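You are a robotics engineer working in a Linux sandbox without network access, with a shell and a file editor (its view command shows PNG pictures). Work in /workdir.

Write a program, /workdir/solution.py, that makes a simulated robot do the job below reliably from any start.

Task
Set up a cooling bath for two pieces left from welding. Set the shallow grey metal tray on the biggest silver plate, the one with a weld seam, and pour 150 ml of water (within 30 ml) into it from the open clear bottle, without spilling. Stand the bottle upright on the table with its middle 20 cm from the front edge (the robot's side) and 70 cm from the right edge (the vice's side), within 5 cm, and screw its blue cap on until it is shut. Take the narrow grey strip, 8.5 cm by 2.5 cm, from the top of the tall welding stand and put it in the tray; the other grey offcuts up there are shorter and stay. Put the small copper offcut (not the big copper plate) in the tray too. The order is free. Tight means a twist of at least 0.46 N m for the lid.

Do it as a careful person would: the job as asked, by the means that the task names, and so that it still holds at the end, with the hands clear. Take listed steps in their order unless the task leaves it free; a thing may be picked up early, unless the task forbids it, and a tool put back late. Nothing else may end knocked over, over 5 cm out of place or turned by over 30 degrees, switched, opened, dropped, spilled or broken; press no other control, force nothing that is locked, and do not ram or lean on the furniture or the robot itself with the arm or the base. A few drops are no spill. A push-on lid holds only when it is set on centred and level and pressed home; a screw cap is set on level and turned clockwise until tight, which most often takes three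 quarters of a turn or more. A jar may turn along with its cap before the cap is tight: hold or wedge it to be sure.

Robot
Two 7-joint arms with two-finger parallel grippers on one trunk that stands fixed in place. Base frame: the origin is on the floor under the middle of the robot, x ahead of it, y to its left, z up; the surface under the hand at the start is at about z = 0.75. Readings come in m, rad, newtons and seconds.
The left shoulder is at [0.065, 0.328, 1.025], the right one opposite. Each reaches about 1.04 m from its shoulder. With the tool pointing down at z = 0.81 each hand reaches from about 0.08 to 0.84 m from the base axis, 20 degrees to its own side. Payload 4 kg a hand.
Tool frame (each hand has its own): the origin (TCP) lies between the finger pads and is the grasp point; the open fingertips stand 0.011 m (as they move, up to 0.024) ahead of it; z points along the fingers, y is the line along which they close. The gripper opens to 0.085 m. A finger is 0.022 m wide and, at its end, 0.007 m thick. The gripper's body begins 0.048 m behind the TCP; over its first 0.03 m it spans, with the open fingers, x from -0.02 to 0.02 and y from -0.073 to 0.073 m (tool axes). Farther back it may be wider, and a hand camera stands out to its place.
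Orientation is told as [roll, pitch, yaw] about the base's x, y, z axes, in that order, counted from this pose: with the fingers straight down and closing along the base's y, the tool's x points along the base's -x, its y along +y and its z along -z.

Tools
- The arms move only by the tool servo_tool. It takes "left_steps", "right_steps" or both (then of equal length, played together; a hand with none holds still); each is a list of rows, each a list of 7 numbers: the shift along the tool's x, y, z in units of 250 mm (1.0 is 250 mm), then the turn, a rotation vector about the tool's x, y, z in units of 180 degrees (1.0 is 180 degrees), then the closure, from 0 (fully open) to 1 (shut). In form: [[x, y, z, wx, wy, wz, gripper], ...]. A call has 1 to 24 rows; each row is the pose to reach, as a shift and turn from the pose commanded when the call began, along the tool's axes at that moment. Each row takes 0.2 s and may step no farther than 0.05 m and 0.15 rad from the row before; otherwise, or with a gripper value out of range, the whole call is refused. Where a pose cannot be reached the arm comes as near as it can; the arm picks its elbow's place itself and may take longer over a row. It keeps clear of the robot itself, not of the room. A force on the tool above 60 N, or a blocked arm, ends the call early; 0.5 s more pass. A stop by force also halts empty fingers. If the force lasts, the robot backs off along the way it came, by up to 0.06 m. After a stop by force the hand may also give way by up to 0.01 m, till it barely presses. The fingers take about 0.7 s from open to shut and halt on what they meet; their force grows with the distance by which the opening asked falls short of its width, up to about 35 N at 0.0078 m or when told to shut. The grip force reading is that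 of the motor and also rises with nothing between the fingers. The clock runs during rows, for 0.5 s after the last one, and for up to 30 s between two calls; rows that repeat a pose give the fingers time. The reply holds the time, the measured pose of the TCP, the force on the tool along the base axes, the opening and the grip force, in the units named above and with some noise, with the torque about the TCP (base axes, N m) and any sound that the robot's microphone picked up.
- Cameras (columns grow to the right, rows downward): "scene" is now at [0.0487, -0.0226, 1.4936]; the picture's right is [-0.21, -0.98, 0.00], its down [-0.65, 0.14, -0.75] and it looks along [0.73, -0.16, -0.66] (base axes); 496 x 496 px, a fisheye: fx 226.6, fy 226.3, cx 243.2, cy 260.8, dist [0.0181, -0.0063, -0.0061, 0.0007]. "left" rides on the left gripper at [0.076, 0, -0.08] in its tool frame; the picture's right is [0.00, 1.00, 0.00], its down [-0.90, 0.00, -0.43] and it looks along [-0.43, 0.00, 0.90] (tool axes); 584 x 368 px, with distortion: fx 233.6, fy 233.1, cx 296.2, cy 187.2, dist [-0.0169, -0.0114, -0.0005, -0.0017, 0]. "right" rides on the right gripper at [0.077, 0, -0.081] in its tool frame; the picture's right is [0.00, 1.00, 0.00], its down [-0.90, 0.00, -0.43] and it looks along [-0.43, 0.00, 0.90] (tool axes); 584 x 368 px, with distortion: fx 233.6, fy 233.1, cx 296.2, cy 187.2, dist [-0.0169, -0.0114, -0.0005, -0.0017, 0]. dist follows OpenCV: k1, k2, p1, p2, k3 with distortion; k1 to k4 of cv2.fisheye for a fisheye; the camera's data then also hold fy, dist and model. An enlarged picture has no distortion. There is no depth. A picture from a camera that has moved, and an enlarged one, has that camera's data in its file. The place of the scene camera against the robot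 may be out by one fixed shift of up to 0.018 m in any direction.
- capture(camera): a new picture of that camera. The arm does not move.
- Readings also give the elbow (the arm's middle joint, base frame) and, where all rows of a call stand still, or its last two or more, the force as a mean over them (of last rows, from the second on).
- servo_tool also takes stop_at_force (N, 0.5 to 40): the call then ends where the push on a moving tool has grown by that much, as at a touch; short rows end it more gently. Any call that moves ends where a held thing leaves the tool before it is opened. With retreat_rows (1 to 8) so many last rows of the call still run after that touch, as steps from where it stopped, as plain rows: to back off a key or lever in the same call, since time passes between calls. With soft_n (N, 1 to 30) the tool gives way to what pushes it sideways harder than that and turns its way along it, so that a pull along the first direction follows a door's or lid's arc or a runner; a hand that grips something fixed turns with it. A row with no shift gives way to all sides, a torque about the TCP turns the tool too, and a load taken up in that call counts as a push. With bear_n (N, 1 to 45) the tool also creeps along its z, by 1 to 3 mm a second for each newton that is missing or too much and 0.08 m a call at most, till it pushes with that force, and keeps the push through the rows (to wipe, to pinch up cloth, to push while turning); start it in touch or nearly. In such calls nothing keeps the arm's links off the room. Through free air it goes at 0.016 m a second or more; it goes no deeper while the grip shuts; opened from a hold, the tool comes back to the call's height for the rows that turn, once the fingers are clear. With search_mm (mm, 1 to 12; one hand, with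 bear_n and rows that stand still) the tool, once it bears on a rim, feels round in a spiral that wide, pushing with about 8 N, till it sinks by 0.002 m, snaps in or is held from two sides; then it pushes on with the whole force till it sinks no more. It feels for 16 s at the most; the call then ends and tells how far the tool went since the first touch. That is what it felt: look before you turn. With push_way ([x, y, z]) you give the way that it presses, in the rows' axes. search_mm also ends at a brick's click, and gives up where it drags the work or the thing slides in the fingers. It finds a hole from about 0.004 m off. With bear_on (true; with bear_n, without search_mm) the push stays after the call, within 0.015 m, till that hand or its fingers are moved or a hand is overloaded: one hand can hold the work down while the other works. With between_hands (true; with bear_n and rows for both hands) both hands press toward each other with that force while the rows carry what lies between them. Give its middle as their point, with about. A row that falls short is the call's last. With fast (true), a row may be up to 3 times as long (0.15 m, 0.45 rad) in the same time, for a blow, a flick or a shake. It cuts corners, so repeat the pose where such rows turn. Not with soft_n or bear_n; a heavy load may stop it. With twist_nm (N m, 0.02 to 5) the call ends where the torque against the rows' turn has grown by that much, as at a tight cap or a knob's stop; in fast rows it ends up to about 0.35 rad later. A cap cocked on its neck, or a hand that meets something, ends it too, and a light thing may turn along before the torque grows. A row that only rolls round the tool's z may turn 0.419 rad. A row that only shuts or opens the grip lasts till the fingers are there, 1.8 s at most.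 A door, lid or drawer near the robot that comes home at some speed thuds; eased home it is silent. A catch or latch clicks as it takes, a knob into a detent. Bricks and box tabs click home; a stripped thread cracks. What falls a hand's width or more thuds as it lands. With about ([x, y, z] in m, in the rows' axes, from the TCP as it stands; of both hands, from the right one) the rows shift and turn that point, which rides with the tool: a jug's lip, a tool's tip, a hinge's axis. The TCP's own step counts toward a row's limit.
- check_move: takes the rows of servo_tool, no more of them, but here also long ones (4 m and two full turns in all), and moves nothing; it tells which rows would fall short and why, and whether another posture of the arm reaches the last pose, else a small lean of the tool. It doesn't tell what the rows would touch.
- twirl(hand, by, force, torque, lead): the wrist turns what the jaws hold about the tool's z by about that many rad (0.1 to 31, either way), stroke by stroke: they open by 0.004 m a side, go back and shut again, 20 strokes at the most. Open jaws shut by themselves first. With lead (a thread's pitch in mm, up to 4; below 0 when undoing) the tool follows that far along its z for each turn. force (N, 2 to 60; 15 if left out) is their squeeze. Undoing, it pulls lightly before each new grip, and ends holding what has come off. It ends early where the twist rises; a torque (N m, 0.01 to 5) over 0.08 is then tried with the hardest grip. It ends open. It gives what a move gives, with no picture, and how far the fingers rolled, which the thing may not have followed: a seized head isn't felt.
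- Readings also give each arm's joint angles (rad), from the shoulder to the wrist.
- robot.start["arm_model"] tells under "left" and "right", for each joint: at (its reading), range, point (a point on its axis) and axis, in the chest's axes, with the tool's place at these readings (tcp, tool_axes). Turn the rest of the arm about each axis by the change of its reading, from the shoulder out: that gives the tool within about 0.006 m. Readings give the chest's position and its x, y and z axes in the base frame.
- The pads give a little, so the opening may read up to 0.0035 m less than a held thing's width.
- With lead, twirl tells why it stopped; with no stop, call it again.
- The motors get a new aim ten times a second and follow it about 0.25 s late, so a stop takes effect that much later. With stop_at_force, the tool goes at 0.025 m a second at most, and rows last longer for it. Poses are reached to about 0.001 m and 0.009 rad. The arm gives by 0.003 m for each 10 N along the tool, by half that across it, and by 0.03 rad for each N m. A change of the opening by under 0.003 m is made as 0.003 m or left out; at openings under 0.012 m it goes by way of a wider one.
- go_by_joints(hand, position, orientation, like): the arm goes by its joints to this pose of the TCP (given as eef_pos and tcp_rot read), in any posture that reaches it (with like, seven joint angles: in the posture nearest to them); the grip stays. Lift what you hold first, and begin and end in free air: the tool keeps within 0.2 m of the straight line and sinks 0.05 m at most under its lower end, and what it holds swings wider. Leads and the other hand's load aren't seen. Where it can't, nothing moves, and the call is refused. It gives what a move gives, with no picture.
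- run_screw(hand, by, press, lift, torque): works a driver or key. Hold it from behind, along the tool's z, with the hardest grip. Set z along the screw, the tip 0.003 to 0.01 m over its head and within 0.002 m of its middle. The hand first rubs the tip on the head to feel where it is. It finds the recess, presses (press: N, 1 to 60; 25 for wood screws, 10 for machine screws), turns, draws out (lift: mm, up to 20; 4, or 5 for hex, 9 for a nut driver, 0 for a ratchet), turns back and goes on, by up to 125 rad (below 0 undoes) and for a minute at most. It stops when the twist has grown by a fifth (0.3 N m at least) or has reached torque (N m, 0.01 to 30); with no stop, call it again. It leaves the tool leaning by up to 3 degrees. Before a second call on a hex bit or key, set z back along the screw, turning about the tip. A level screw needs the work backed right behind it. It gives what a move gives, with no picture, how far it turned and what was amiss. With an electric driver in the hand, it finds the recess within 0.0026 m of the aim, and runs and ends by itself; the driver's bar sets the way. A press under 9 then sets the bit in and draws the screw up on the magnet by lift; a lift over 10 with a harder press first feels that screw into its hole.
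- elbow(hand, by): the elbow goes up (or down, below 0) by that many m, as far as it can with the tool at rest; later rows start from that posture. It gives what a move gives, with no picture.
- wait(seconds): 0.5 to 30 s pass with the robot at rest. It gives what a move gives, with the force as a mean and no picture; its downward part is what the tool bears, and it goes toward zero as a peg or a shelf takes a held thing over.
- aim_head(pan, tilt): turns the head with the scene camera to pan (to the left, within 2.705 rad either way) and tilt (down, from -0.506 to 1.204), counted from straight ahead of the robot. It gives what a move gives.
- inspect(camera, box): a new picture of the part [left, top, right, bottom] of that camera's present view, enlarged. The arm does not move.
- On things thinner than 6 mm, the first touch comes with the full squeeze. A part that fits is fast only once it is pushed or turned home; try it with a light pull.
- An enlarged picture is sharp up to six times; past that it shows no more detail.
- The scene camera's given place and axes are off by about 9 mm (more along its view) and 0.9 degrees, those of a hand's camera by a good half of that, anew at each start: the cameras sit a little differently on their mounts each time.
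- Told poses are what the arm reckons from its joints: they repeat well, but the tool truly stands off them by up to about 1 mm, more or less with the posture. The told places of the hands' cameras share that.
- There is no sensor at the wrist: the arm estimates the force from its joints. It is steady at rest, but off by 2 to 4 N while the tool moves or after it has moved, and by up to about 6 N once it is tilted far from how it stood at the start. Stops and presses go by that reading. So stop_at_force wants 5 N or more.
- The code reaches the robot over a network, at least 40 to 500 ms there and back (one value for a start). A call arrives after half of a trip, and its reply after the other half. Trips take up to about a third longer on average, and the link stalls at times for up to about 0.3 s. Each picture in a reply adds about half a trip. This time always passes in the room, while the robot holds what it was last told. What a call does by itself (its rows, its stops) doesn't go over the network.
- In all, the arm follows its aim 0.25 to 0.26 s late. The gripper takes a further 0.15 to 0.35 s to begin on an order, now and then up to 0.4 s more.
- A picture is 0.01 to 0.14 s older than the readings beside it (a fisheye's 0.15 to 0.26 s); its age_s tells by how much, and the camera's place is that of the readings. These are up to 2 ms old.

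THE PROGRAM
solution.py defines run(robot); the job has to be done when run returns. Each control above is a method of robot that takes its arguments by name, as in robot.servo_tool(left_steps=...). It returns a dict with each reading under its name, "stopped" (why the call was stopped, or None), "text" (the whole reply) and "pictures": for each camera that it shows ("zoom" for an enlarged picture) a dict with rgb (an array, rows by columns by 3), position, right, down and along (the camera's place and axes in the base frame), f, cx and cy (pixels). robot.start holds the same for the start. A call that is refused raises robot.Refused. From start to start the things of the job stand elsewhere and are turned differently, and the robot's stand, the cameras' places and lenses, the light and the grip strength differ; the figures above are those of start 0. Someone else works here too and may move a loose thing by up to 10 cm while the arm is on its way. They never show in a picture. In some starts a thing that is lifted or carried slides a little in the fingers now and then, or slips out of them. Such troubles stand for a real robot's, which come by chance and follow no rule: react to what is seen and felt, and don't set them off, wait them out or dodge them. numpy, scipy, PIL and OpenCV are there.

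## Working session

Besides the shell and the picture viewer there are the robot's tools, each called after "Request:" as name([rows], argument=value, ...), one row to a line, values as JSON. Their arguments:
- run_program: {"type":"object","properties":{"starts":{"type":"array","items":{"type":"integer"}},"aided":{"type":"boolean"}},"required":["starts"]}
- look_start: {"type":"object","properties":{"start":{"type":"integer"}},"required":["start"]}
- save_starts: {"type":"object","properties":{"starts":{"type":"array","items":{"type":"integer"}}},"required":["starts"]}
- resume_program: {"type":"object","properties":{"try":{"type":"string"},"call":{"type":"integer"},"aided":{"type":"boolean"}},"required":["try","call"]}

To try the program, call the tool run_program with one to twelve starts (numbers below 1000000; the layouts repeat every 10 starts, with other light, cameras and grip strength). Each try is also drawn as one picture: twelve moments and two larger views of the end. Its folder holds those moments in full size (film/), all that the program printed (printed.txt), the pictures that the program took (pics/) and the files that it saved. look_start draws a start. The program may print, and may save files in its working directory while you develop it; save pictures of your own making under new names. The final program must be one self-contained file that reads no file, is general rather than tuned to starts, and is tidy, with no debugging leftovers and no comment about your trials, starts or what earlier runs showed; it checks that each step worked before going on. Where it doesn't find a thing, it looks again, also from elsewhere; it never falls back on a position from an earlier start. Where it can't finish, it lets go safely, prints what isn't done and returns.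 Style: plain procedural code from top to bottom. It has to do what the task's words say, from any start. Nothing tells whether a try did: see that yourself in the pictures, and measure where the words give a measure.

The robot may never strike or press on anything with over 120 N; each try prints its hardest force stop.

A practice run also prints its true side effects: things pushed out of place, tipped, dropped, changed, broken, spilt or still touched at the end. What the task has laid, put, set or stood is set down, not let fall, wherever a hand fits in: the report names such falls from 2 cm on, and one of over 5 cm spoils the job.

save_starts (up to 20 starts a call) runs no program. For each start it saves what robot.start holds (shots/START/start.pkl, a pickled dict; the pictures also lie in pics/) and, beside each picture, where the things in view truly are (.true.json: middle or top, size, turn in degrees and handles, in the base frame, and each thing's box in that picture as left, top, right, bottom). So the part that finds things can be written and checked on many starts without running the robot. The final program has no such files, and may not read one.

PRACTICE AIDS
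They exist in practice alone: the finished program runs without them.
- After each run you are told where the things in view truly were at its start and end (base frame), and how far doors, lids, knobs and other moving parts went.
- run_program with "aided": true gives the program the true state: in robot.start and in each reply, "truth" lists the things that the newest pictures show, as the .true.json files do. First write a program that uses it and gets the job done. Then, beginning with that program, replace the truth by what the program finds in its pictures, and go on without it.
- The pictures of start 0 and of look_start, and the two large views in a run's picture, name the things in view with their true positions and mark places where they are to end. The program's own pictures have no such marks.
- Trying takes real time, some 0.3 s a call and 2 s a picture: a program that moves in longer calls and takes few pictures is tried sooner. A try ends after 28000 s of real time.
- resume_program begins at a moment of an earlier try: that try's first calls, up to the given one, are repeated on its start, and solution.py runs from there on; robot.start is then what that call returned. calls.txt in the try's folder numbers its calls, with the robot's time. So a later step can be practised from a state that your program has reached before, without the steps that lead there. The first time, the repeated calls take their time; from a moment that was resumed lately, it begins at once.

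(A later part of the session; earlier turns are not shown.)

```bash
cd /workdir; cat src/a_head* src/b_motion* src/c_camera*
```

```text
"""Sets up a cooling bath on a welding table with a two-armed robot.

The strip and the copper offcut go into the tray, the tray goes onto the welded plate, 150 ml
of water are poured in, and the bottle is stood at its place and capped.

Lengths are in metres in the robot's base frame, angles in degrees and volumes in millilitres.
A "way" is a tool pose [x, y, z, yaw, lean]: the fingers lean from straight down towards the
heading yaw, and the hand camera rides on that side. A "spot" is a thing's [x, y, z, yaw], with
z the height of what it lies on and yaw the heading of its long side.
"""
import cv2
import numpy as np
from scipy import ndimage
from scipy.optimize import least_squares
from scipy.spatial.transform import Rotation

UP = np.array([0.0, 0.0, 1.0])
FINGERS_DOWN = np.diag([-1.0, 1.0, -1.0])
HANDS = ('left', 'right')

# The job.
WATER_ML = 150.0
BOTTLE_FROM_CORNER = np.array([0.20, 0.70])
CAP_TORQUE = 0.7

# The furniture and the things: length, width and height.
TABLE = 0.75
STAND_TOP = 1.16
HOLE_PITCH = 0.1055
SIZE = {'tray': (0.16, 0.13, 0.03), 'plate': (0.16, 0.11, 0.006), 'strip': (0.085, 0.026, 0.002),
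        'copper': (0.06, 0.026, 0.004), 'cap': (0.038, 0.038, 0.016), 'ring': (0.038, 0.038, 0.0016),
        'rim': (0.1576, 0.1276, 0.0295)}
TRAY_WALL = 0.003
PIECES = ('strip', 'copper')
PINCH_LEANS = {'strip': (30, 20, 40, 10), 'copper': (0, 10, 20, 30, 40)}  # upright fingers ride over the thin strip
BOTTLE_RADIUS, BOTTLE_BORE, BOTTLE_HEIGHT = 0.04, 0.039, 0.218
RING_HEIGHT, CAP_SEAT, CAP_SHUT = 0.2012, 0.209, 0.2055
BEVEL = {'cap': 0.0009, 'ring': 0.0004}
LEAST_FIT = {'tray': 0.45, 'plate': 0.73, 'strip': 0.68, 'copper': 0.72, 'cap': 0.35, 'bottle': 0.38, 'ring': 0.3,
             'on the stand': 0.64, 'seen again': 0.55}

# Parts of the table to keep out of: x and y ranges from its front right corner, and height.
KEEP_OUT = {'stand': ((0.345, 1.5), (1.165, 1.35), 0.44), 'jig': ((0.05, 0.30), (1.28, 1.56), 0.08),
            'tools': ((0.32, 1.5), (0.0, 0.545), 0.05), 'back': ((0.57, 1.5), (0.0, 1.2), 0.05)}

# The robot.
FULL_OPENING = 0.085
UPPER_ARM, FOREARM, WRIST_TO_TCP = 0.421, 0.314, 0.309
SHOULDER = {'left': np.array([0.06, 0.33, 1.025]), 'right': np.array([0.06, -0.33, 1.025])}
MIDDLE_YAW = {'left': -35.0, 'right': 30.0}
PARK = {'left': np.array([0.36, 0.40, 1.14, 0.0, 0.0]), 'right': np.array([0.38, -0.50, 1.10, 0.0, 0.0])}
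OVER_ALL = TABLE + BOTTLE_HEIGHT + 0.075
TURNING_LEVEL = np.array([[0.42, -0.02, 1.10, -44.0, 0.0], [0.50, -0.10, 1.08, -44.0, 81.0], [0.42, -0.12, 1.08, -90.0, 81.0]])

# Handling the bottle: the grips' heights over its foot, their lean, and its gap to the table when carried.
POURING_GRIP, CAPPING_GRIP, GRIP_LEAN = 0.123, 0.095, 81.0
CARRY_GAP = 0.028
# Its bore holds this much per metre of level. The levels: what it keeps after one pour lying level,
# how much less for each degree beyond, and what a second pour at the same tilt drains.
ML_PER_METRE = 1e6 * np.pi * BOTTLE_BORE ** 2
LEVEL_KEPT, LEVEL_PER_DEGREE, LEVEL_DRAINED = 0.0575, 0.0054, 0.001

state = {}  # the robot, its latest readings, its cameras and what its hands hold
world = {}  # where each thing was last seen


# ---------------------------------------------------------------- moving the arms

def call(tool, **arguments):
    """Uses one of the robot's controls and keeps its readings, which are taken afresh if the call is refused."""
    robot = state['robot']
    try:
        reply = getattr(robot, tool)(**arguments)
    except robot.Refused:
        state['now'].update(robot.wait(seconds=0.5))
        raise
    state['now'].update(reply)
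    return reply


def wrap(angle, period, middle=0.0):
    return (angle - middle + period / 2) % period - period / 2 + middle


def heading(yaw):
    return np.array([np.cos(np.radians(yaw)), np.sin(np.radians(yaw)), 0.0])


def apart(a, b):
    """The level distance between two places."""
    return float(np.hypot(a[0] - b[0], a[1] - b[1]))


def raised(way, by):
    return way + np.array([0.0, 0.0, by, 0.0, 0.0])


def tool_axes(ways):
    """The tool's axes, as columns, for one way or many."""
    yaw, lean = np.radians(ways[..., 3]), np.radians(ways[..., 4])
    x = np.stack([np.cos(yaw) * np.cos(lean), np.sin(yaw) * np.cos(lean), np.sin(lean)], -1)
    y = np.stack([np.sin(yaw), -np.cos(yaw), 0 * yaw], -1)
    return np.stack([x, y, np.cross(x, y)], -1)


def pose(hand):
    turn = Rotation.from_euler('xyz', state['now'][hand + '_tcp_rot'])
    return np.array(state['now'][hand + '_eef_pos']), turn.as_matrix() @ FINGERS_DOWN


def present_way(hand):
    position, axes = pose(hand)
    yaw = np.degrees(np.arctan2(axes[0, 1], -axes[1, 1]))
    lean = np.degrees(np.arctan2(axes[2, 0], -axes[2, 2]))
    return np.r_[position, wrap(yaw, 360, MIDDLE_YAW[hand]), lean]


def other_hand(hand):
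    return 'left' if hand == 'right' else 'right'


def opening(hand):
    return state['now'][hand + '_grip_width']


def tip_reach(width):
    """How far the fingertips, which close on an arc, stand ahead of the TCP."""
    return np.sqrt(0.057 ** 2 - (width / 2 - 0.005) ** 2) - 0.032


def set_grip(hand, width):
    """Opens or shuts the fingers and tells the opening that they came to."""
    state['closure'][hand] = float(np.clip(1 - width / FULL_OPENING, 0, 1))
    call('servo_tool', **{hand + '_steps': [[0, 0, 0, 0, 0, 0, state['closure'][hand]]]})
    return opening(hand)


def follow(hand, poses, **options):
    """Plays (position, axes) pairs as rows. Tells why the arm was stopped, or None."""
    position, axes = pose(hand)
    for first in range(0, len(poses), 24):
        part = poses[first:first + 24]
        rows = [[*(axes.T @ (p - position) / 0.25).tolist(),
                 *(Rotation.from_matrix(axes.T @ a).as_rotvec() / np.pi).tolist(),
                 state['closure'][hand]] for p, a in part]
        stopped = call('servo_tool', **{hand + '_steps': rows}, **options)['stopped']
        if stopped:
            return stopped
        position, axes = part[-1]
    return None


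def spaced(ways, step, turn, ease=0):
    """Ways along a polyline, at most step and turn apart, starting and ending slowly over ease rows."""
    ways = np.array(ways)
    change = np.diff(ways, axis=0)
    rows = np.maximum(np.linalg.norm(change[:, :3], axis=1) / step, np.hypot(*change[:, 3:].T) / turn)
    marks = np.r_[0, np.cumsum(rows + 1e-9)]
    count = int(np.ceil(marks[-1])) + ease
    speed = np.minimum(np.minimum(np.arange(1, count + 1), np.arange(count, 0, -1)), ease + 1)
    along = np.cumsum(speed) / speed.sum() * marks[-1]
    return np.stack([np.interp(along, marks, column) for column in ways.T], -1)


def glide(hand, *ways, step=0.04, turn=7.0, ease=0, **options):
    """Moves in straight lines through the ways. Tells why the arm was stopped, or None."""
    samples = spaced([present_way(hand), *ways], step, turn, ease)
    return follow(hand, list(zip(samples[:, :3], tool_axes(samples))), **options)


def touch_down(hand, way):
    """Feels down to the way and slightly past it. Tells how far above it the touch came, or None."""
    for force in (6, 9):
        stopped = glide(hand, raised(way, -0.015), step=0.002, stop_at_force=force)
        if not stopped:
            return None
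        above = pose(hand)[0][2] - way[2]
        if above < 0.002:
            break
    return above


def lift_elbow(hand, slack=0.06):
    """Raises the elbow when it has sagged by more than the slack below its highest place."""
    position, axes = pose(hand)
    x, y, z = axes[:, 2]
    pointing = np.r_[position, np.degrees(np.arctan2([y, np.hypot(x, y)], [x, -z]))]
    sag = arm_joints(hand, pointing[None])[0][0, 2] - state['now'][hand + '_elbow'][2]
    if sag > slack:
        call('elbow', hand=hand, by=float(sag))


# ---------------------------------------------------------------- keeping clear

def hand_balls(width):
    """Balls [x, y, z, radius] in the tool frame that cover the gripper, its camera and the wrist."""
    balls = [[0.074, 0, -0.092, 0.026], [0.045, 0, -0.10, 0.02]]
    balls += [[0, 0, z, 0.046] for z in (-0.10, -0.14, -0.18, -0.22, -0.26, -0.31)]
    for side in (-1, 1):
        balls += [[0, side * (width / 2 + 0.003), tip_reach(width) - 0.008, 0.011],
                  [0, side * (width / 2 + 0.006), -0.012, 0.014],
                  [0, side * (width / 2 + 0.014), -0.035, 0.017],
                  [0, side * (width / 4 + 0.033), -0.062, 0.022],
                  [0.05, side * 0.022, -0.17, 0.03]]
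    return np.array(balls)


def arm_joints(hand, ways):
    """The elbow at its highest, the wrist, and how much reach is to spare, for each way."""
    along = tool_axes(ways)[:, :, 2]
    wrist = ways[:, :3] - WRIST_TO_TCP * along
    span = np.linalg.norm(wrist - SHOULDER[hand], axis=1, keepdims=True)
    out = (wrist - SHOULDER[hand]) / span
    upward = UP - out * out[:, 2:]
    upward /= np.linalg.norm(upward, axis=1, keepdims=True)
    cosine = np.clip((UPPER_ARM ** 2 + span ** 2 - FOREARM ** 2) / (2 * UPPER_ARM * span), -1, 1)
    elbow = SHOULDER[hand] + UPPER_ARM * (cosine * out + np.sqrt(1 - cosine ** 2) * upward)
    bend = np.arccos(np.clip(np.sum((wrist - elbow) * along, axis=1) / FOREARM, -1, 1))
    bearing = np.degrees(np.arctan2(out[:, 1], out[:, 0]))
    spare = np.min([0.725 - span[:, 0], span[:, 0] - 0.25, 0.2 * (1.98 - bend),
                    0.001 * (165 - np.abs(ways[:, 3] - bearing))], axis=0)
    return elbow, wrist, spare


def robot_balls(hand):
    """Balls in the base frame that cover one arm as it stands, with what it holds."""
    position, axes = pose(hand)
    balls = np.vstack([hand_balls(opening(hand)), state['load'][hand]])
    balls[:, :3] = position + balls[:, :3] @ axes.T
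    elbow, wrist = np.array(state['now'][hand + '_elbow']), position - WRIST_TO_TCP * axes[:, 2]
    links = np.vstack([np.linspace(SHOULDER[hand], elbow, 9), np.linspace(elbow, wrist, 7)])
    return np.vstack([balls, np.c_[links, np.full(len(links), 0.055)]])


def thing_balls(name, spot):
    """Balls in the base frame that cover the bottle or the outline of a flat thing."""
    if name == 'bottle':
        heights = [0.025, 0.05, 0.08, 0.11, 0.14, 0.17, 0.2]
        return np.c_[spot[:3] + np.outer(heights, UP), [0.042] * 5 + [0.035, 0.022]]
    length, width, height = SIZE[name]
    radius = min(max(height, width) / 2, 0.016)
    u, v = np.meshgrid(np.linspace(-1, 1, 5) * (length / 2 - 0.7 * radius),
                       np.linspace(-1, 1, 5 if name == 'tray' else 1) * (width / 2 - 0.7 * radius) * (name == 'tray'))
    middles = spot[:3] + np.outer(u, heading(spot[3])) + np.outer(v, heading(spot[3] + 90)) + UP * height / 2
    return np.c_[middles, np.full(len(middles), radius)]


def in_tool_frame(balls, position, axes):
    return np.c_[(balls[:, :3] - position) @ axes, balls[:, 3]]


def on_table(from_front, from_right):
    """The place on the table at these distances from its front and right edges."""
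    table = world['table']
    return table[:3] + from_front * heading(table[3]) + from_right * heading(table[3] + 90)


def obstacles(ignore):
    """Upright boxes (middle, yaw, half length, half width, corner radius, top) to stay out of."""
    boxes = []
    for name, (xs, ys, height) in KEEP_OUT.items():
        if name not in ignore:
            middle = on_table(np.mean(xs), np.mean(ys))[:2]
            boxes.append((middle, world['table'][3], np.ptp(xs) / 2, np.ptp(ys) / 2, 0.0, TABLE + height))
    for name in ('tray', 'cap', 'copper', 'strip', 'plate'):
        if name in world and name not in ignore and world[name][2] < TABLE + 0.05:
            spot, (length, width, height) = world[name], SIZE[name]
            boxes.append((spot[:2], spot[3], length / 2, width / 2, 0.0, spot[2] + height))
    if 'bottle' in world and 'bottle' not in ignore:
        boxes.append((world['bottle'][:2], 0.0, 0.0, 0.0, BOTTLE_RADIUS, TABLE + 0.18))
        boxes.append((world['bottle'][:2], 0.0, 0.0, 0.0, 0.025, TABLE + BOTTLE_HEIGHT + 0.008))
    return boxes


def clearance(hand, ways, balls, ignore=()):
    """For each way, the least of: the gap to obstacles, that to the other arm, and the spare reach."""
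    ways = np.atleast_2d(ways)
    elbow, wrist, spare = arm_joints(hand, ways)
    forearm = np.stack([elbow + (wrist - elbow) * share for share in (0, 0.25, 0.5, 0.75)], 1)
    points = ways[:, None, :3] + np.einsum('nij,mj->nmi', tool_axes(ways), balls[:, :3])
    points, radii = np.concatenate([points, forearm], 1), np.r_[balls[:, 3], [0.05] * 4]
    gap = spare + 0.01 * (spare > 0)
    for middle, yaw, half_length, half_width, rounding, top in obstacles(ignore):
        offset = points[..., :2] - middle
        outside = np.hypot(np.maximum(np.abs(offset @ heading(yaw)[:2]) - half_length, 0),
                           np.maximum(np.abs(offset @ heading(yaw + 90)[:2]) - half_width, 0)) - rounding
        over = points[..., 2] - top
        distance = np.hypot(np.maximum(outside, 0), np.maximum(over, 0)) + np.minimum(np.maximum(outside, over), 0)
        low = top < TABLE + 0.06
        gap = np.minimum(gap, (distance - radii).min(1) * (3 if low else 1))
    if 'arm' not in ignore:
        other = robot_balls(other_hand(hand))
        distance = np.linalg.norm(points[:, :, None] - other[:, :3], axis=-1) - other[:, 3]
        gap = np.minimum(gap, (distance.min(2) - radii).min(1) - 0.01)
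    return gap


def plan_route(hand, start, goal, levels, balls, ignore=()):
    """Ways from start to goal that cross at the first of the levels where there is room, and their cost."""
    generator = np.random.default_rng(0)
    for rank, level in enumerate(levels):
        lifted, over = raised(start, max(level - start[2], 0)), raised(goal, max(level - goal[2], 0))
        best, best_cost = None, np.inf
        for trial in range(240):
            shares = np.sort(generator.uniform(0.1, 0.9, min(trial, 1 + trial % 2)))
            vias = lifted + np.outer(shares, over - lifted)
            vias[:, :2] += generator.normal(0, 0.11, (len(shares), 2))
            vias[:, 0] = np.maximum(vias[:, 0], world['table'][0] + 0.07)
            if trial % 3 == 2:
                vias[:, 2] = max(lifted[2], over[2])
            ways = [start, lifted, *vias, over, goal]
            samples = spaced(ways, 0.02, 10.0)
            if 0.01 * len(samples) >= best_cost:
                continue
            gap = clearance(hand, samples, balls, ignore)
            cost = 0.01 * len(samples) + np.sum(np.maximum(1 - gap / 0.04, 0) ** 2) * 0.2
            if gap.min() > 0 and cost < best_cost:
                best, best_cost = ways[1:], cost
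        if best is not None:
            return best, best_cost + 5 * rank
    return None, np.inf


def travel(hand, goal, ignore=()):
    """Takes an empty hand to the goal, over everything that stands on the table."""
    balls = hand_balls(opening(hand))
    for _ in range(3):
        start = present_way(hand)
        direct = spaced([start, goal], 0.02, 10.0)
        if apart(start, goal) < 0.06 and clearance(hand, direct, balls, ignore).min() > 0:
            ways = [goal]
        else:
            start = back_out(hand, balls, ignore)
            ways = plan_route(hand, start, goal, [OVER_ALL, STAND_TOP + 0.11, TABLE], balls, ignore)[0]
        if ways is None:
            raise RuntimeError('the %s hand has no free way' % hand)
        stopped = glide(hand, *ways)
        lift_elbow(hand)
        if not stopped and np.linalg.norm(pose(hand)[0] - goal[:3]) < 0.01:
            return
    raise RuntimeError('the %s hand did not get where it was sent' % hand)


def back_out(hand, balls, ignore):
    """Rises straight up while the hand stands too close to something to plan from there."""
    for _ in range(6):
        if clearance(hand, present_way(hand), balls, ignore)[0] > 0:
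            break
        glide(hand, raised(present_way(hand), 0.04), step=0.02)
    return present_way(hand)


def unfold(hand):
    """Brings an arm into the posture with the elbow up and every joint far from its limits, and parks it."""
    place = np.array([0.33, SHOULDER[hand][1], STAND_TOP + 0.12 * (hand == 'left')])
    position, axes = pose(hand)
    follow(hand, [(p, axes) for p in np.linspace(position, place, 7)[1:]])
    for _ in range(3):
        try:
            call('go_by_joints', hand=hand, position=place.tolist(), orientation=[0.0, 0.0, float(np.pi)],
                 like=[0.0, 0.0, 0.0, 1.5, 0.0, 1.6, 0.0])
            break
        except state['robot'].Refused:
            call('elbow', hand=hand, by=-0.03)
    glide(hand, PARK[hand])


def is_level(hand):
    return present_way(hand)[4] > 60


def park(hand):
    """Takes an empty hand out of the way, pointing down, and unfolds its arm if that has wound itself up."""
    if is_level(hand):
        travel(hand, TURNING_LEVEL[2])
        glide(hand, TURNING_LEVEL[1], TURNING_LEVEL[0])
        lift_elbow(hand)
    if np.abs(present_way(hand) - PARK[hand])[:3].max() > 0.02:
        travel(hand, PARK[hand])
        joints = state['now'][hand + '_joint angles']
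        if abs(joints[0]) > 1.1 or joints[5] < 0:
            unfold(hand)


def turn_level():
    """Turns the left hand level, high over the table, with its elbow up."""
    if not is_level('left'):
        park('left')
        travel('left', TURNING_LEVEL[0])
        for way in TURNING_LEVEL[1:]:
            glide('left', way)
            lift_elbow('left')


# ---------------------------------------------------------------- gripping and carrying

def yaws_for(hand, yaw):
    """The headings within the wrist's range that equal yaw but for half turns."""
    options = wrap(yaw, 180, MIDDLE_YAW[hand]) + 180 * np.arange(-1, 2)
    return [float(option) for option in options if abs(option - MIDDLE_YAW[hand]) < 170]


def pinch_way(point, yaw, lean, width):
    """The way at which the lowest corner of the fingertips is at the point."""
    axes = tool_axes(np.array([0, 0, 0, yaw, lean], float))
    return np.r_[point - axes[:, 2] * tip_reach(width) + axes[:, 0] * 0.011 * (lean > 0), yaw, lean]


def viewpoint(way):
    """A way above a grip from which the hand camera sees past the fingers."""
    return way + np.r_[0.075 * UP - 0.02 * heading(way[3]), 0, 0]


def approach_gap(hand, way, width, ignore):
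    """The clearance on the way down to a grip."""
    top = raised(viewpoint(way), max(OVER_ALL - viewpoint(way)[2], 0))
    column = np.vstack([top, spaced([top, viewpoint(way), raised(way, 0.02), way], 0.02, 10)])
    return clearance(hand, column, hand_balls(width), ignore).min()


def take_hold(hand, name):
    """Notes that the hand now carries the thing."""
    state['held'][hand] = name
    state['load'][hand] = in_tool_frame(thing_balls(name, world[name]), *pose(hand))


def let_go(hand, width):
    set_grip(hand, width)
    state['held'][hand], state['load'][hand] = None, np.zeros((0, 4))


def withdraw(hand, width):
    """Opens the fingers and rises from a grip to its viewpoint."""
    let_go(hand, width)
    glide(hand, raised(present_way(hand), 0.04), viewpoint(present_way(hand)), step=0.02)


def still_holds(hand, width):
    return opening(hand) > width - max(0.3 * width, 0.0012)


def loaded_balls(hand):
    return np.vstack([hand_balls(opening(hand)), state['load'][hand]])


def loaded_route(hand, goal, levels, ignore):
    ways = plan_route(hand, present_way(hand), goal, levels, loaded_balls(hand), ignore)[0]
    if ways is None:
        raise RuntimeError('the %s hand has no free way with the %s' % (hand, state['held'][hand]))
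    return ways


def carry(hand, goal, levels, width, ignore, step=0.02):
    """Takes the hand with its load to the goal. Tells whether the load is still in it."""
    for _ in range(3):
        if not still_holds(hand, width):
            return False
        glide(hand, *loaded_route(hand, goal, levels, ignore), step=step, turn=5.0, ease=3)
        if np.linalg.norm(pose(hand)[0] - goal[:3]) < 0.01:
            return still_holds(hand, width)
    raise RuntimeError('the %s hand was held up with the %s' % (hand, state['held'][hand]))


def room_at(place, ignore=()):
    """The level gap between a place and the nearest thing or the table's front edge."""
    gaps = [(place[:3] - on_table(0, 0)) @ heading(world['table'][3])]
    for middle, yaw, half_length, half_width, rounding, _ in obstacles(ignore):
        offset = place[:2] - middle
        gaps.append(np.hypot(max(abs(offset @ heading(yaw)[:2]) - half_length, 0),
                             max(abs(offset @ heading(yaw + 90)[:2]) - half_width, 0)) - rounding)
    return min(gaps)


# ---------------------------------------------------------------- pictures

def as_view(camera, picture):
    """A picture with its camera's data and with the balls that may hide things in it."""
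    view = {key: picture[key] for key in ('rgb', 'f', 'cx', 'cy', 'fy', 'dist', 'model') if key in picture}
    axes = np.column_stack([picture['right'], picture['down'], picture['along']])
    view.update(camera=camera, position=np.array(picture['position']), axes=Rotation.from_matrix(axes).as_matrix(),
                robot=np.vstack([robot_balls(hand) for hand in HANDS]))
    if 'dist' in view:
        state['plain view'][camera] = (view, pose(camera) if camera in HANDS else None)
    return view


def look(camera):
    return as_view(camera, call('capture', camera=camera)['pictures'][camera])


def zoom(camera, point, radius):
    """An enlarged view of what lies within radius of the point."""
    view, then = state['plain view'][camera]
    if camera in HANDS:
        position, axes = pose(camera)
        turn = axes @ then[1].T
        view = dict(view, position=position + turn @ (view['position'] - then[0]), axes=turn @ view['axes'])
    size = np.array(view['rgb'].shape[1::-1])
    rim = project(view, point[:3] + radius * np.vstack([np.eye(3), -np.eye(3)]))
    low, high = np.clip(rim.min(0), 0, size), np.clip(rim.max(0), 0, size)
    half = size / 2 * np.clip(((high - low) / size).max(), 1 / 6, 1)
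    middle = np.clip((low + high) / 2, half, size - half)
    box = [int(round(v)) for v in (*(middle - half), *(middle + half))]
    return as_view(camera, call('inspect', camera=camera, box=box)['pictures']['zoom'])


def true_camera(view, fix=None):
    """The camera's place and axes with the correction for its mount."""
    fix = state['mount fix'][view['camera']] if fix is None else fix
    return view['position'] + view['axes'] @ fix[:3], view['axes'] @ Rotation.from_rotvec(fix[3:]).as_matrix()


def through_lens(view, x, y):
    """Where directions (x, y, 1) in the camera's axes land in the picture."""
    if view.get('model') == 'fisheye':
        k, r = view['dist'], np.hypot(x, y) + 1e-12
        t = np.arctan(r)
        scale = t * (1 + k[0] * t ** 2 + k[1] * t ** 4 + k[2] * t ** 6 + k[3] * t ** 8) / r
        x, y = x * scale, y * scale
    elif 'dist' in view:
        k, r2 = view['dist'], np.minimum(x * x + y * y, 3.0)
        scale = 1 + k[0] * r2 + k[1] * r2 ** 2 + k[4] * r2 ** 3
        x, y = (x * scale + 2 * k[2] * x * y + k[3] * (r2 + 2 * x * x),
                y * scale + 2 * k[3] * x * y + k[2] * (r2 + 2 * y * y))
    return np.stack([view['f'] * x + view['cx'], view.get('fy', view['f']) * y + view['cy']], -1)


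def project(view, points, fix=None):
    position, axes = true_camera(view, fix)
    local = (points - position) @ axes
    depth = np.maximum(local[..., 2], 0.05 * np.linalg.norm(local, axis=-1))
    return through_lens(view, local[..., 0] / depth, local[..., 1] / depth)


def onto_level(view, pixels, z):
    """The points at height z that the pixels show."""
    xy = (pixels - [view['cx'], view['cy']]) / view['f']
    for _ in range(25):
        xy = xy + (pixels - through_lens(view, xy[..., 0], xy[..., 1])) / view['f']
    position, axes = true_camera(view)
    rays = np.concatenate([xy, np.ones_like(xy[..., :1])], -1) @ axes.T
    return position + rays * (z - position[2]) / np.minimum(rays[..., 2:], -1e-6)


def sample(view, points):
    """The colours that a sheet of points has in the view, and which of them lie in the picture."""
    pixels = project(view, points).astype(np.float32)
    image = view['rgb'].astype(np.float32)
    shrink = np.median(np.linalg.norm(np.diff(pixels[::8], axis=1), axis=-1))
    if shrink > 1.3:
        image = cv2.GaussianBlur(image, (0, 0), min(0.4 * shrink, 4.0))
    inside = np.all((pixels > 2) & (pixels < np.array(image.shape[1::-1]) - 3), axis=-1)
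    return cv2.remap(image, pixels, None, cv2.INTER_CUBIC, borderMode=cv2.BORDER_REPLICATE), inside


def hidden(view, points, balls):
    """Which of the points lie behind one of the balls."""
    position = true_camera(view)[0]
    rays = points - position
    length = np.linalg.norm(rays, axis=-1, keepdims=True)
    offsets = balls[:, :3] - position
    keep = np.linalg.norm(offsets, axis=1) > balls[:, 3] + 0.015
    offsets, radii = offsets[keep], balls[keep, 3]
    along = (rays / length) @ offsets.T
    miss = np.sum(offsets ** 2, axis=1) - along ** 2
    return np.any((miss < radii ** 2) & (along > 0) & (along < length), axis=-1)


def level_sheet(middle, half, step, yaw=0.0):
    """A level grid of points round the middle; columns run along the heading yaw."""
    u, v = (np.arange(-round(h / step), round(h / step) + 1) * step for h in half)
    return middle[:3] + u[None, :, None] * heading(yaw) + v[:, None, None] * heading(yaw + 90)


def from_above(view, sheet, covers=()):
    """The view's colours on a level sheet, and where neither the robot nor the balls of the covers hide it."""
    image, inside = sample(view, sheet)
    covered = hidden(view, sheet[::4, ::4], np.vstack([view['robot'], *covers])).astype(np.uint8)
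    covered = cv2.resize(cv2.dilate(covered, np.ones((2, 2), np.uint8)), inside.shape[::-1])
    return image, inside & (covered == 0)
```

```bash
cd /workdir; cat src/d_find*
```

```text
# ---------------------------------------------------------------- the table and the cameras

def blurred(image, sigma):
    return cv2.GaussianBlur(image, (0, 0), sigma)


def brightness(image):
    return np.log(np.maximum(image.mean(-1), 0) + 8)


def peaks(score, spacing, least):
    """Rows and columns of the local maxima that reach the least score, best first."""
    found = np.argwhere((score == ndimage.maximum_filter(score, spacing)) & (score >= least))
    return found[np.argsort(-score[tuple(found.T)])]


def holes_in(view):
    """The pixels at which the view shows the table's dark round holes."""
    sheet = level_sheet(np.array([0.52, -0.2, TABLE]), (0.4, 0.84), 0.002)
    image, free = from_above(view, sheet)
    grey = blurred(brightness(image), 1.0)
    rim = np.zeros((17, 17), np.uint8)
    cv2.circle(rim, (8, 8), 7, 1)
    depth = cv2.erode(grey, rim) - blurred(grey, 1.5)
    rays = sheet - view['position']
    detail = view['f'] * -rays[..., 2] / np.sum(rays ** 2, axis=-1)
    usable = cv2.erode((free & (detail > 280)).astype(np.uint8), np.ones((19, 19), np.uint8), borderValue=0)
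    middles = []
    for row, column in peaks(depth * usable, 15, 0.3):
        patch = np.s_[row - 7:row + 8, column - 7:column + 8]
        dark = np.clip(np.median(grey[patch]) - grey[patch] - 0.15, 0, 0.3)
        if 20 < dark.sum() / 0.3 < 110:
            middles.append(np.average(sheet[patch], axis=(0, 1), weights=dark))
    return project(view, np.reshape(middles, (-1, 3)))


def grid_phase(points, yaw):
    """Where a square grid of holes with this heading lies among the points, and how well it fits them."""
    waves = np.exp(2j * np.pi / HOLE_PITCH * points @ np.array([heading(yaw), heading(yaw + 90)]).T).mean(0)
    return np.angle(waves) * HOLE_PITCH / (2 * np.pi), np.abs(waves).sum()


def holes_at(cells, grid):
    """The holes at these cells of a grid that is given as [offset, offset, pitch, pitch, yaw]."""
    return TABLE * UP + (cells * grid[2:4] + grid[:2]) @ np.array([heading(grid[4]), heading(grid[4] + 90)])


def match_holes(view, pixels, grid, rough):
    """The grid's cells that the pixels show, and those pixels. A rough match allows for a shifted camera."""
    found = onto_level(view, pixels, TABLE)
    along = found @ np.array([heading(grid[4]), heading(grid[4] + 90)]).T - grid[:2]
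    if rough and len(found):
        along -= wrap(grid_phase(found, grid[4])[0] - grid[:2], HOLE_PITCH)
    cells = np.round(along / grid[2:4])
    good = np.linalg.norm(along - cells * grid[2:4], axis=1) < (0.018 if rough else 0.004)
    return cells[good], pixels[good]


def calibrate(views):
    """Corrects the cameras' mounts until all views agree on the grid of holes. Returns the holes and their heading."""
    pixels = [holes_in(view) for view in views]
    by_hands = np.vstack([onto_level(view, seen, TABLE) for view, seen in zip(views, pixels) if view['camera'] in HANDS])
    if len(by_hands) < 40:
        raise RuntimeError('the table is not to be seen')
    yaw = max(np.arange(-15, 15, 0.25), key=lambda angle: grid_phase(by_hands, angle)[1])
    spread = np.repeat([0.005, 0.008, 0.005, 0.008, 0.015, 0.015], 3)

    def misfit(unknowns):
        state['mount fix'].update(zip((*HANDS, 'scene'), unknowns[:18].reshape(3, 6)))
        errors = [(project(view, holes_at(cells, unknowns[18:])) - seen).ravel() * 500 / view['f']
                  for view, (cells, seen) in zip(views, matches)]
        return np.concatenate([*errors, 0.7 * unknowns[:18] / spread])

    unknowns = np.r_[np.zeros(18), grid_phase(by_hands, yaw)[0], HOLE_PITCH, HOLE_PITCH, yaw]
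    for rough in (True, False):
        matches = [match_holes(view, seen, unknowns[18:], rough) for view, seen in zip(views, pixels)]
        unknowns = least_squares(misfit, unknowns, loss='soft_l1', x_scale=np.r_[spread, 0.005, 0.005, 0.001, 0.001, 0.5]).x
    return holes_at(np.vstack([cells for cells, _ in matches]), unknowns[18:]), unknowns[22]


def table_corner(holes, yaw):
    """The spot of the table's front right corner, half a pitch beyond its first row and column of holes."""
    corner = np.array([0.0, 0.0, TABLE])
    for direction in (heading(yaw), heading(yaw + 90)):
        lines, counts = np.unique(np.round(holes @ direction, 4), return_counts=True)
        corner += (lines[counts >= 3].min() - HOLE_PITCH / 2) * direction
    return np.r_[corner, yaw]


# ---------------------------------------------------------------- finding flat things

def redness(image):
    return (image[..., 0] - image[..., 2]) / (np.maximum(image.sum(-1), 0) + 30)


def slopes_on(view, sheet, step, covers):
    """The view's gradients of brightness and redness on a sheet, together under 1 in length, and its free pixels."""
    image, free = from_above(view, sheet, covers)
    middle = sheet[sheet.shape[0] // 2, sheet.shape[1] // 2]
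    sigma = max(0.8, 0.5 * np.linalg.norm(middle - view['position']) / view['f'] / step)
    layers = [blurred(layer, sigma) for layer in (brightness(image), 4 * redness(image))]
    slopes = np.dstack([np.gradient(layer, axis=axis) for axis in (1, 0) for layer in layers]) * sigma
    return slopes / np.sqrt(np.sum(slopes ** 2, axis=-1, keepdims=True) + 0.02 ** 2), free


def edge_field(name, view, sheet, step):
    """Two gradients along x, the same two along y, and where they count.

    A tray's wall shows as a dark band between its rim and its foot. Its field holds the gradient
    of that band, paired with the direction away from the camera, which tells the gradient's sign.
    """
    covers = [thing_balls(other, world[other]) for other in ('bottle', 'tray')[:1 + (name == 'plate')] if other in world]
    if name == 'tray':
        away = sheet - true_camera(view)[0]
        away = away[..., :2] / -away[..., 2:]
        (rim, free), (foot, _) = (slopes_on(view, sheet - drop * UP, step, covers) for drop in (0.003, SIZE['tray'][2] + 0.004))
        slopes = (rim - foot) / 2
        slopes[..., 1::2] = away
    else:
        slopes, free = slopes_on(view, sheet, step, covers)
    return np.dstack([slopes * free[..., None], free]).astype(np.float32)


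def side_strengths(name, fields, turn, shape, lengths):
    """How well each pixel of the turned fields lies amid a straight edge: one along the rows, one along the columns."""
    cos, sin = np.float32(turn[:, 0])
    sums, weights = np.zeros((2, 2, *shape), np.float32)
    for field in fields:
        field = cv2.warpAffine(field, turn, shape[::-1], flags=cv2.INTER_LINEAR | cv2.WARP_INVERSE_MAP)
        by_x, by_y, free = field[..., :2], field[..., 2:4], field[..., 4]
        for side, (across, box) in enumerate(((cos * by_y - sin * by_x, (lengths[0], 1)), (cos * by_x + sin * by_y, (1, lengths[1])))):
            if name == 'tray':
                facing = np.clip(across[..., 1] / 0.2, -1, 1)
                sums[side] += np.maximum(cv2.blur(across[..., 0] * facing, box), 0)
                weights[side] += cv2.blur(np.abs(facing), box)
                continue
            mean = cv2.blur(across, box)
            if name == 'rim':
                sums[side] += np.maximum(np.roll(mean[..., 0], 1, side) - np.roll(mean[..., 0], -1, side), 0) / 2 + 0.15 * cv2.blur(free, box)
            else:
                sums[side] += np.hypot(mean[..., 0], mean[..., 1])
            weights[side] += cv2.blur(free, box)
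    return (sums + 0.03) / (weights + 0.1)


def match_outline(name, views, middle, reach, step, yaws):
    """The spots within reach of the middle at which the thing's outline fits the views, as rows [spot, score], best first."""
    length, width, height = SIZE[name]
    sheet = level_sheet(middle[:3] + height * UP, np.array(reach) + np.hypot(length, width) / 2, step)
    fields = [field for field in (edge_field(name, view, sheet, step) for view in views) if field[..., 4].mean() > 0.1]
    found = [np.r_[middle[:4], 0]]
    for yaw in yaws:
        axes = np.array([heading(yaw)[:2], heading(yaw + 90)[:2]])
        size = 2 * np.ceil((np.abs(axes) @ reach + np.array([length, width]) / 2) / step + 1).astype(int) + 1
        turn = np.c_[axes.T, (np.array(sheet.shape[1::-1]) - 1) / 2 - axes.T @ (size - 1) / 2]
        lengths = [int(0.45 * side / step) * 2 + 1 for side in (length, width)]
        score = np.ones(size[::-1], np.float32)
        for strength, shift in zip(side_strengths(name, fields, turn, tuple(size[::-1]), lengths),
                                   ([0, width / 2 / step], [length / 2 / step, 0])):
            for sign in (-1, 1):
                score *= cv2.warpAffine(strength, np.c_[np.eye(2), sign * np.array(shift)], tuple(size))
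        for row, column in peaks(score, 9, 0.2 ** 4)[:12]:
            offset = (np.array([column, row]) - (size - 1) / 2) * step @ axes
            if np.all(np.abs(offset) <= reach):
                found.append(np.r_[middle[:2] + offset, middle[2], yaw, score[row, column] ** 0.25])
    return np.array(sorted(found, key=lambda row: -row[4]))


def lies_over(place, name, margin=0.0):
    """Whether the place is over a flat thing, at least the margin inside its outline."""
    offset, (length, width, _) = place[:3] - world[name][:3], SIZE[name]
    return bool(abs(offset @ heading(world[name][3])) < length / 2 - margin
                and abs(offset @ heading(world[name][3] + 90)) < width / 2 - margin)


def on_stand(spot):
    return bool(spot[2] > TABLE + 0.1)


def over_stand(place):
    offset, (fronts, sides, _) = place[:3] - on_table(0, 0), KEEP_OUT['stand']
    yaw = world['table'][3]
    return bool(offset @ heading(yaw) > fronts[0] + 0.012 and sides[0] < offset @ heading(yaw + 90) < sides[1])


def level_under(name, place):
    """The height of what a thing at this place lies on."""
    level = TABLE
    for below, rise in (('plate', SIZE['plate'][2]), ('tray', TRAY_WALL)):
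        if below in world and name not in (below, 'plate') and lies_over(place, below):
            level = max(level, world[below][2] + rise)
    return level


def tint(name, views, spot):
    """How much redder a thing's middle is than each view as a whole."""
    sheet = level_sheet(spot[:3] + SIZE[name][2] * UP, np.array(SIZE[name][:2]) * 0.35, 0.002, spot[3])
    seen = [(from_above(view, sheet), view['rgb'][::8, ::8].astype(float)) for view in views]
    return np.median(np.concatenate([redness(image[free]) - np.median(redness(whole)) for (image, free), whole in seen] + [[0]]))


def could_be(name, views, spot):
    """Tells the pieces from their like: copper by its colour, a fallen strip by not having lain there before."""
    if name == 'strip' and not on_stand(spot):
        before = match_outline(name, state['first views'], spot, (0.006, 0.006), 0.0015, spot[3] + np.array([-4, 0, 4]))
        if before[0, 4] > 0.55:
            return False
    return name not in PIECES or (tint(name, views, spot) > 0.065) == (name == 'copper')


def find_flat(name, views, middle, reach):
    """Spots for the tray, the plate or a piece within reach of the middle, and how well they fit."""
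    step, turn = (0.0015, 4) if name in PIECES else (0.003, 3)
    rows = match_outline(name, views, middle, reach, step, np.arange(0, 180, turn))
    if on_stand(middle):
        rows = rows[[over_stand(row) for row in rows]]
    options = []
    for _ in range(10):
        if len(rows) == 0 or len(options) == 4:
            break
        spot, rough = rows[0, :4], rows[0, 4]
        rows = rows[[apart(row, spot) > 0.015 for row in rows]]
        spot[2] = middle[2] if on_stand(middle) else level_under(name, spot)
        fine = match_outline('rim' if name == 'tray' else name, views, spot, (3 * step, 3 * step), step / 3,
                             spot[3] + np.linspace(-turn, turn, 9))[0]
        if could_be(name, views, fine[:4]):
            options.append((fine[:4], (rough + fine[4]) / 2))
    return options


# ---------------------------------------------------------------- finding round blue things

def blueness(image, view):
    return (image[..., 2] - image[..., 0]) / np.float32(3 * np.median(view['rgb'][::8, ::8]) + 30)


def silhouette(view, name, middle, axes):
    """Points on the outline that the cap or the ring has in the view, and the outward directions there in the picture."""
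    circle, (width, _, height) = np.array([heading(yaw) for yaw in range(0, 360, 4)]), SIZE[name]
    points = middle + np.vstack([circle * (width / 2 - inward) + side * UP * (height / 2 - BEVEL[name] + inward)
                                 for side in (-1, 1) for inward in (0, BEVEL[name])]) @ axes.T
    outward = circle[::2, :2]
    return points[np.argmax(outward @ project(view, points).T, axis=1)], outward


def fit_round(name, views, middle, axes=np.eye(3), reach=(0.0075, 0.0075, 0.0)):
    """Shifts the cap or the ring along its axes until its outline fits the views. Returns its middle and how well it fits."""
    for step in (0.001, 0.00025):
        spans = [np.arange(-round(far / step), round(far / step) + 1) * step for far in reach]
        shifts = np.stack(np.meshgrid(*spans), -1).reshape(-1, 3) @ axes.T
        total, count = np.zeros(len(shifts)), 15
        for view in views:
            points, outward = silhouette(view, name, middle, axes)
            pixels = project(view, points + shifts[:, None])
            inside = np.all((pixels > 0) & (pixels < view['rgb'].shape[1::-1]), axis=-1)
            covers = view['robot'][np.linalg.norm(view['robot'][:, :3] - middle, axis=1) > 0.045]
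            keep = inside.any(0) & ~hidden(view, points, covers)
            if keep.sum() < 12:
                continue
            ray = middle - view['position']
            scale = view['f'] / np.linalg.norm(ray)
            hollow = name == 'ring' and abs(ray @ axes[:, 2]) > 0.5 * np.linalg.norm(ray)
            gap = max(1.0, 0.8 * step * scale)
            image = blurred(view['rgb'].astype(np.float32), 0.6 * gap)
            inner, outer, hole = (cv2.remap(image, (pixels + out * outward).astype(np.float32), None, cv2.INTER_LINEAR,
                                            borderMode=cv2.BORDER_REPLICATE) for out in (-gap, gap, -gap - 0.007 * scale))
            blue = blueness(inner, view)
            if hollow:
                contrast = 2 * (blue - np.maximum(blueness(outer, view), blueness(hole, view)))
            else:
                step_in_light = np.abs(brightness(inner) - brightness(outer))
                contrast = blue - blueness(outer, view) + np.clip(1.5 * blue, 0, 0.15) * step_in_light
            total += np.sum(np.tanh(contrast / 0.1) * inside * keep, axis=1)
            count += keep.sum()
        middle, reach = middle + shifts[np.argmax(total)], np.minimum(reach, 0.0015)
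    return middle, total.max() / count


def find_round(name, views, middle, reach):
    """Spots for the cap, or for the bottle by the blue ring round its neck or by its cap, and how well they fit."""
    part = 'ring' if name == 'bottle' and not state['capped'] else 'cap'
    rise = RING_HEIGHT if part == 'ring' else SIZE['cap'][2] / 2 + CAP_SHUT * (name == 'bottle')
    sheet = level_sheet(middle[:3] + rise * UP, np.array(reach) + 0.03, 0.002)
    distance = np.linalg.norm(level_sheet(np.zeros(3), (0.036, 0.036), 0.002), axis=-1)
    blue, plain = (distance < 0.014, np.abs(distance - 0.032) < 0.003) if part == 'cap' else (
        np.abs(distance - 0.017) < 0.0015, (distance < 0.01) | (np.abs(distance - 0.025) < 0.002))
    kernel = (blue / blue.sum() - plain / plain.sum()).astype(np.float32)
    total, weight = np.zeros(sheet.shape[:2]), 0.2
    for view in views:
        image, free = from_above(view, sheet)
        rays = view['position'] - sheet
        free = (cv2.blur(free.astype(np.float32), (19, 19)) > 0.6) & (rays[..., 2] > 0.35 * np.linalg.norm(rays, axis=-1))
        total, weight = total + cv2.filter2D(blueness(image, view), -1, kernel) * free, weight + free
    options = []
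    for place in [middle, *(sheet[row, column] for row, column in peaks(total / weight, 15, 0.02)[:4])]:
        place = np.r_[place[:2], rise + (level_under(name, place) if name == 'cap' else TABLE)]
        place, fit = fit_round(part, views, place)
        options.append((np.r_[place - rise * UP, 0.0], fit))
    return options


def find(name, views, near=None):
    """A thing's spot on the near half of the table, or within a hand's width of the spot near. None if it is not seen."""
    middle, reach = (np.r_[on_table(0.27, 0.8), 0], (0.27, 0.52)) if near is None else (near, (0.125, 0.125))
    options = (find_round if name in ('cap', 'bottle') else find_flat)(name, views, middle, reach)
    spot, fit = max(options, key=lambda option: option[1], default=(None, 0))
    return spot if fit > LEAST_FIT['on the stand' if on_stand(middle) else name] else None


def find_again(name, views, spot):
    """A piece's spot if its outline shows, however faintly, just where it was last seen. Otherwise None."""
    best = match_outline(name, views, spot, (0.0045, 0.0045), 0.0005, spot[3] + np.linspace(-4, 4, 9))[0]
    return best[:4] if best[4] > LEAST_FIT['seen again'] else None


# ---------------------------------------------------------------- the water in the bottle

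def water_line(view, foot, axis, levels):
    """How much the bottle's far wall shows one thin, unbroken and about level line at each of the levels."""
    bearing = np.degrees(np.arctan2(*(foot + 0.1 * axis - view['position'])[1::-1]))
    out = np.array([heading(bearing + angle) for angle in range(-40, 41)])
    out *= BOTTLE_BORE / np.sqrt(1 - (out @ axis) ** 2)[:, None]
    image, inside = sample(view, foot + levels[:, None, None] * axis + out)
    ridge = np.abs(ndimage.gaussian_filter(brightness(image), (1.5, 2.0), order=(2, 0))) * inside
    ridge = ndimage.uniform_filter1d(ridge, 5, axis=0)
    ridge /= ridge + 4 * np.median(ridge[inside])
    rows, columns = np.indices(ridge.shape)
    slanted = [ndimage.map_coordinates(ridge, [rows + slope * (columns - 40), columns], order=1)
               for slope in np.linspace(-0.25, 0.25, 21)]
    return np.percentile(slanted, 30, axis=2).max(0)
```

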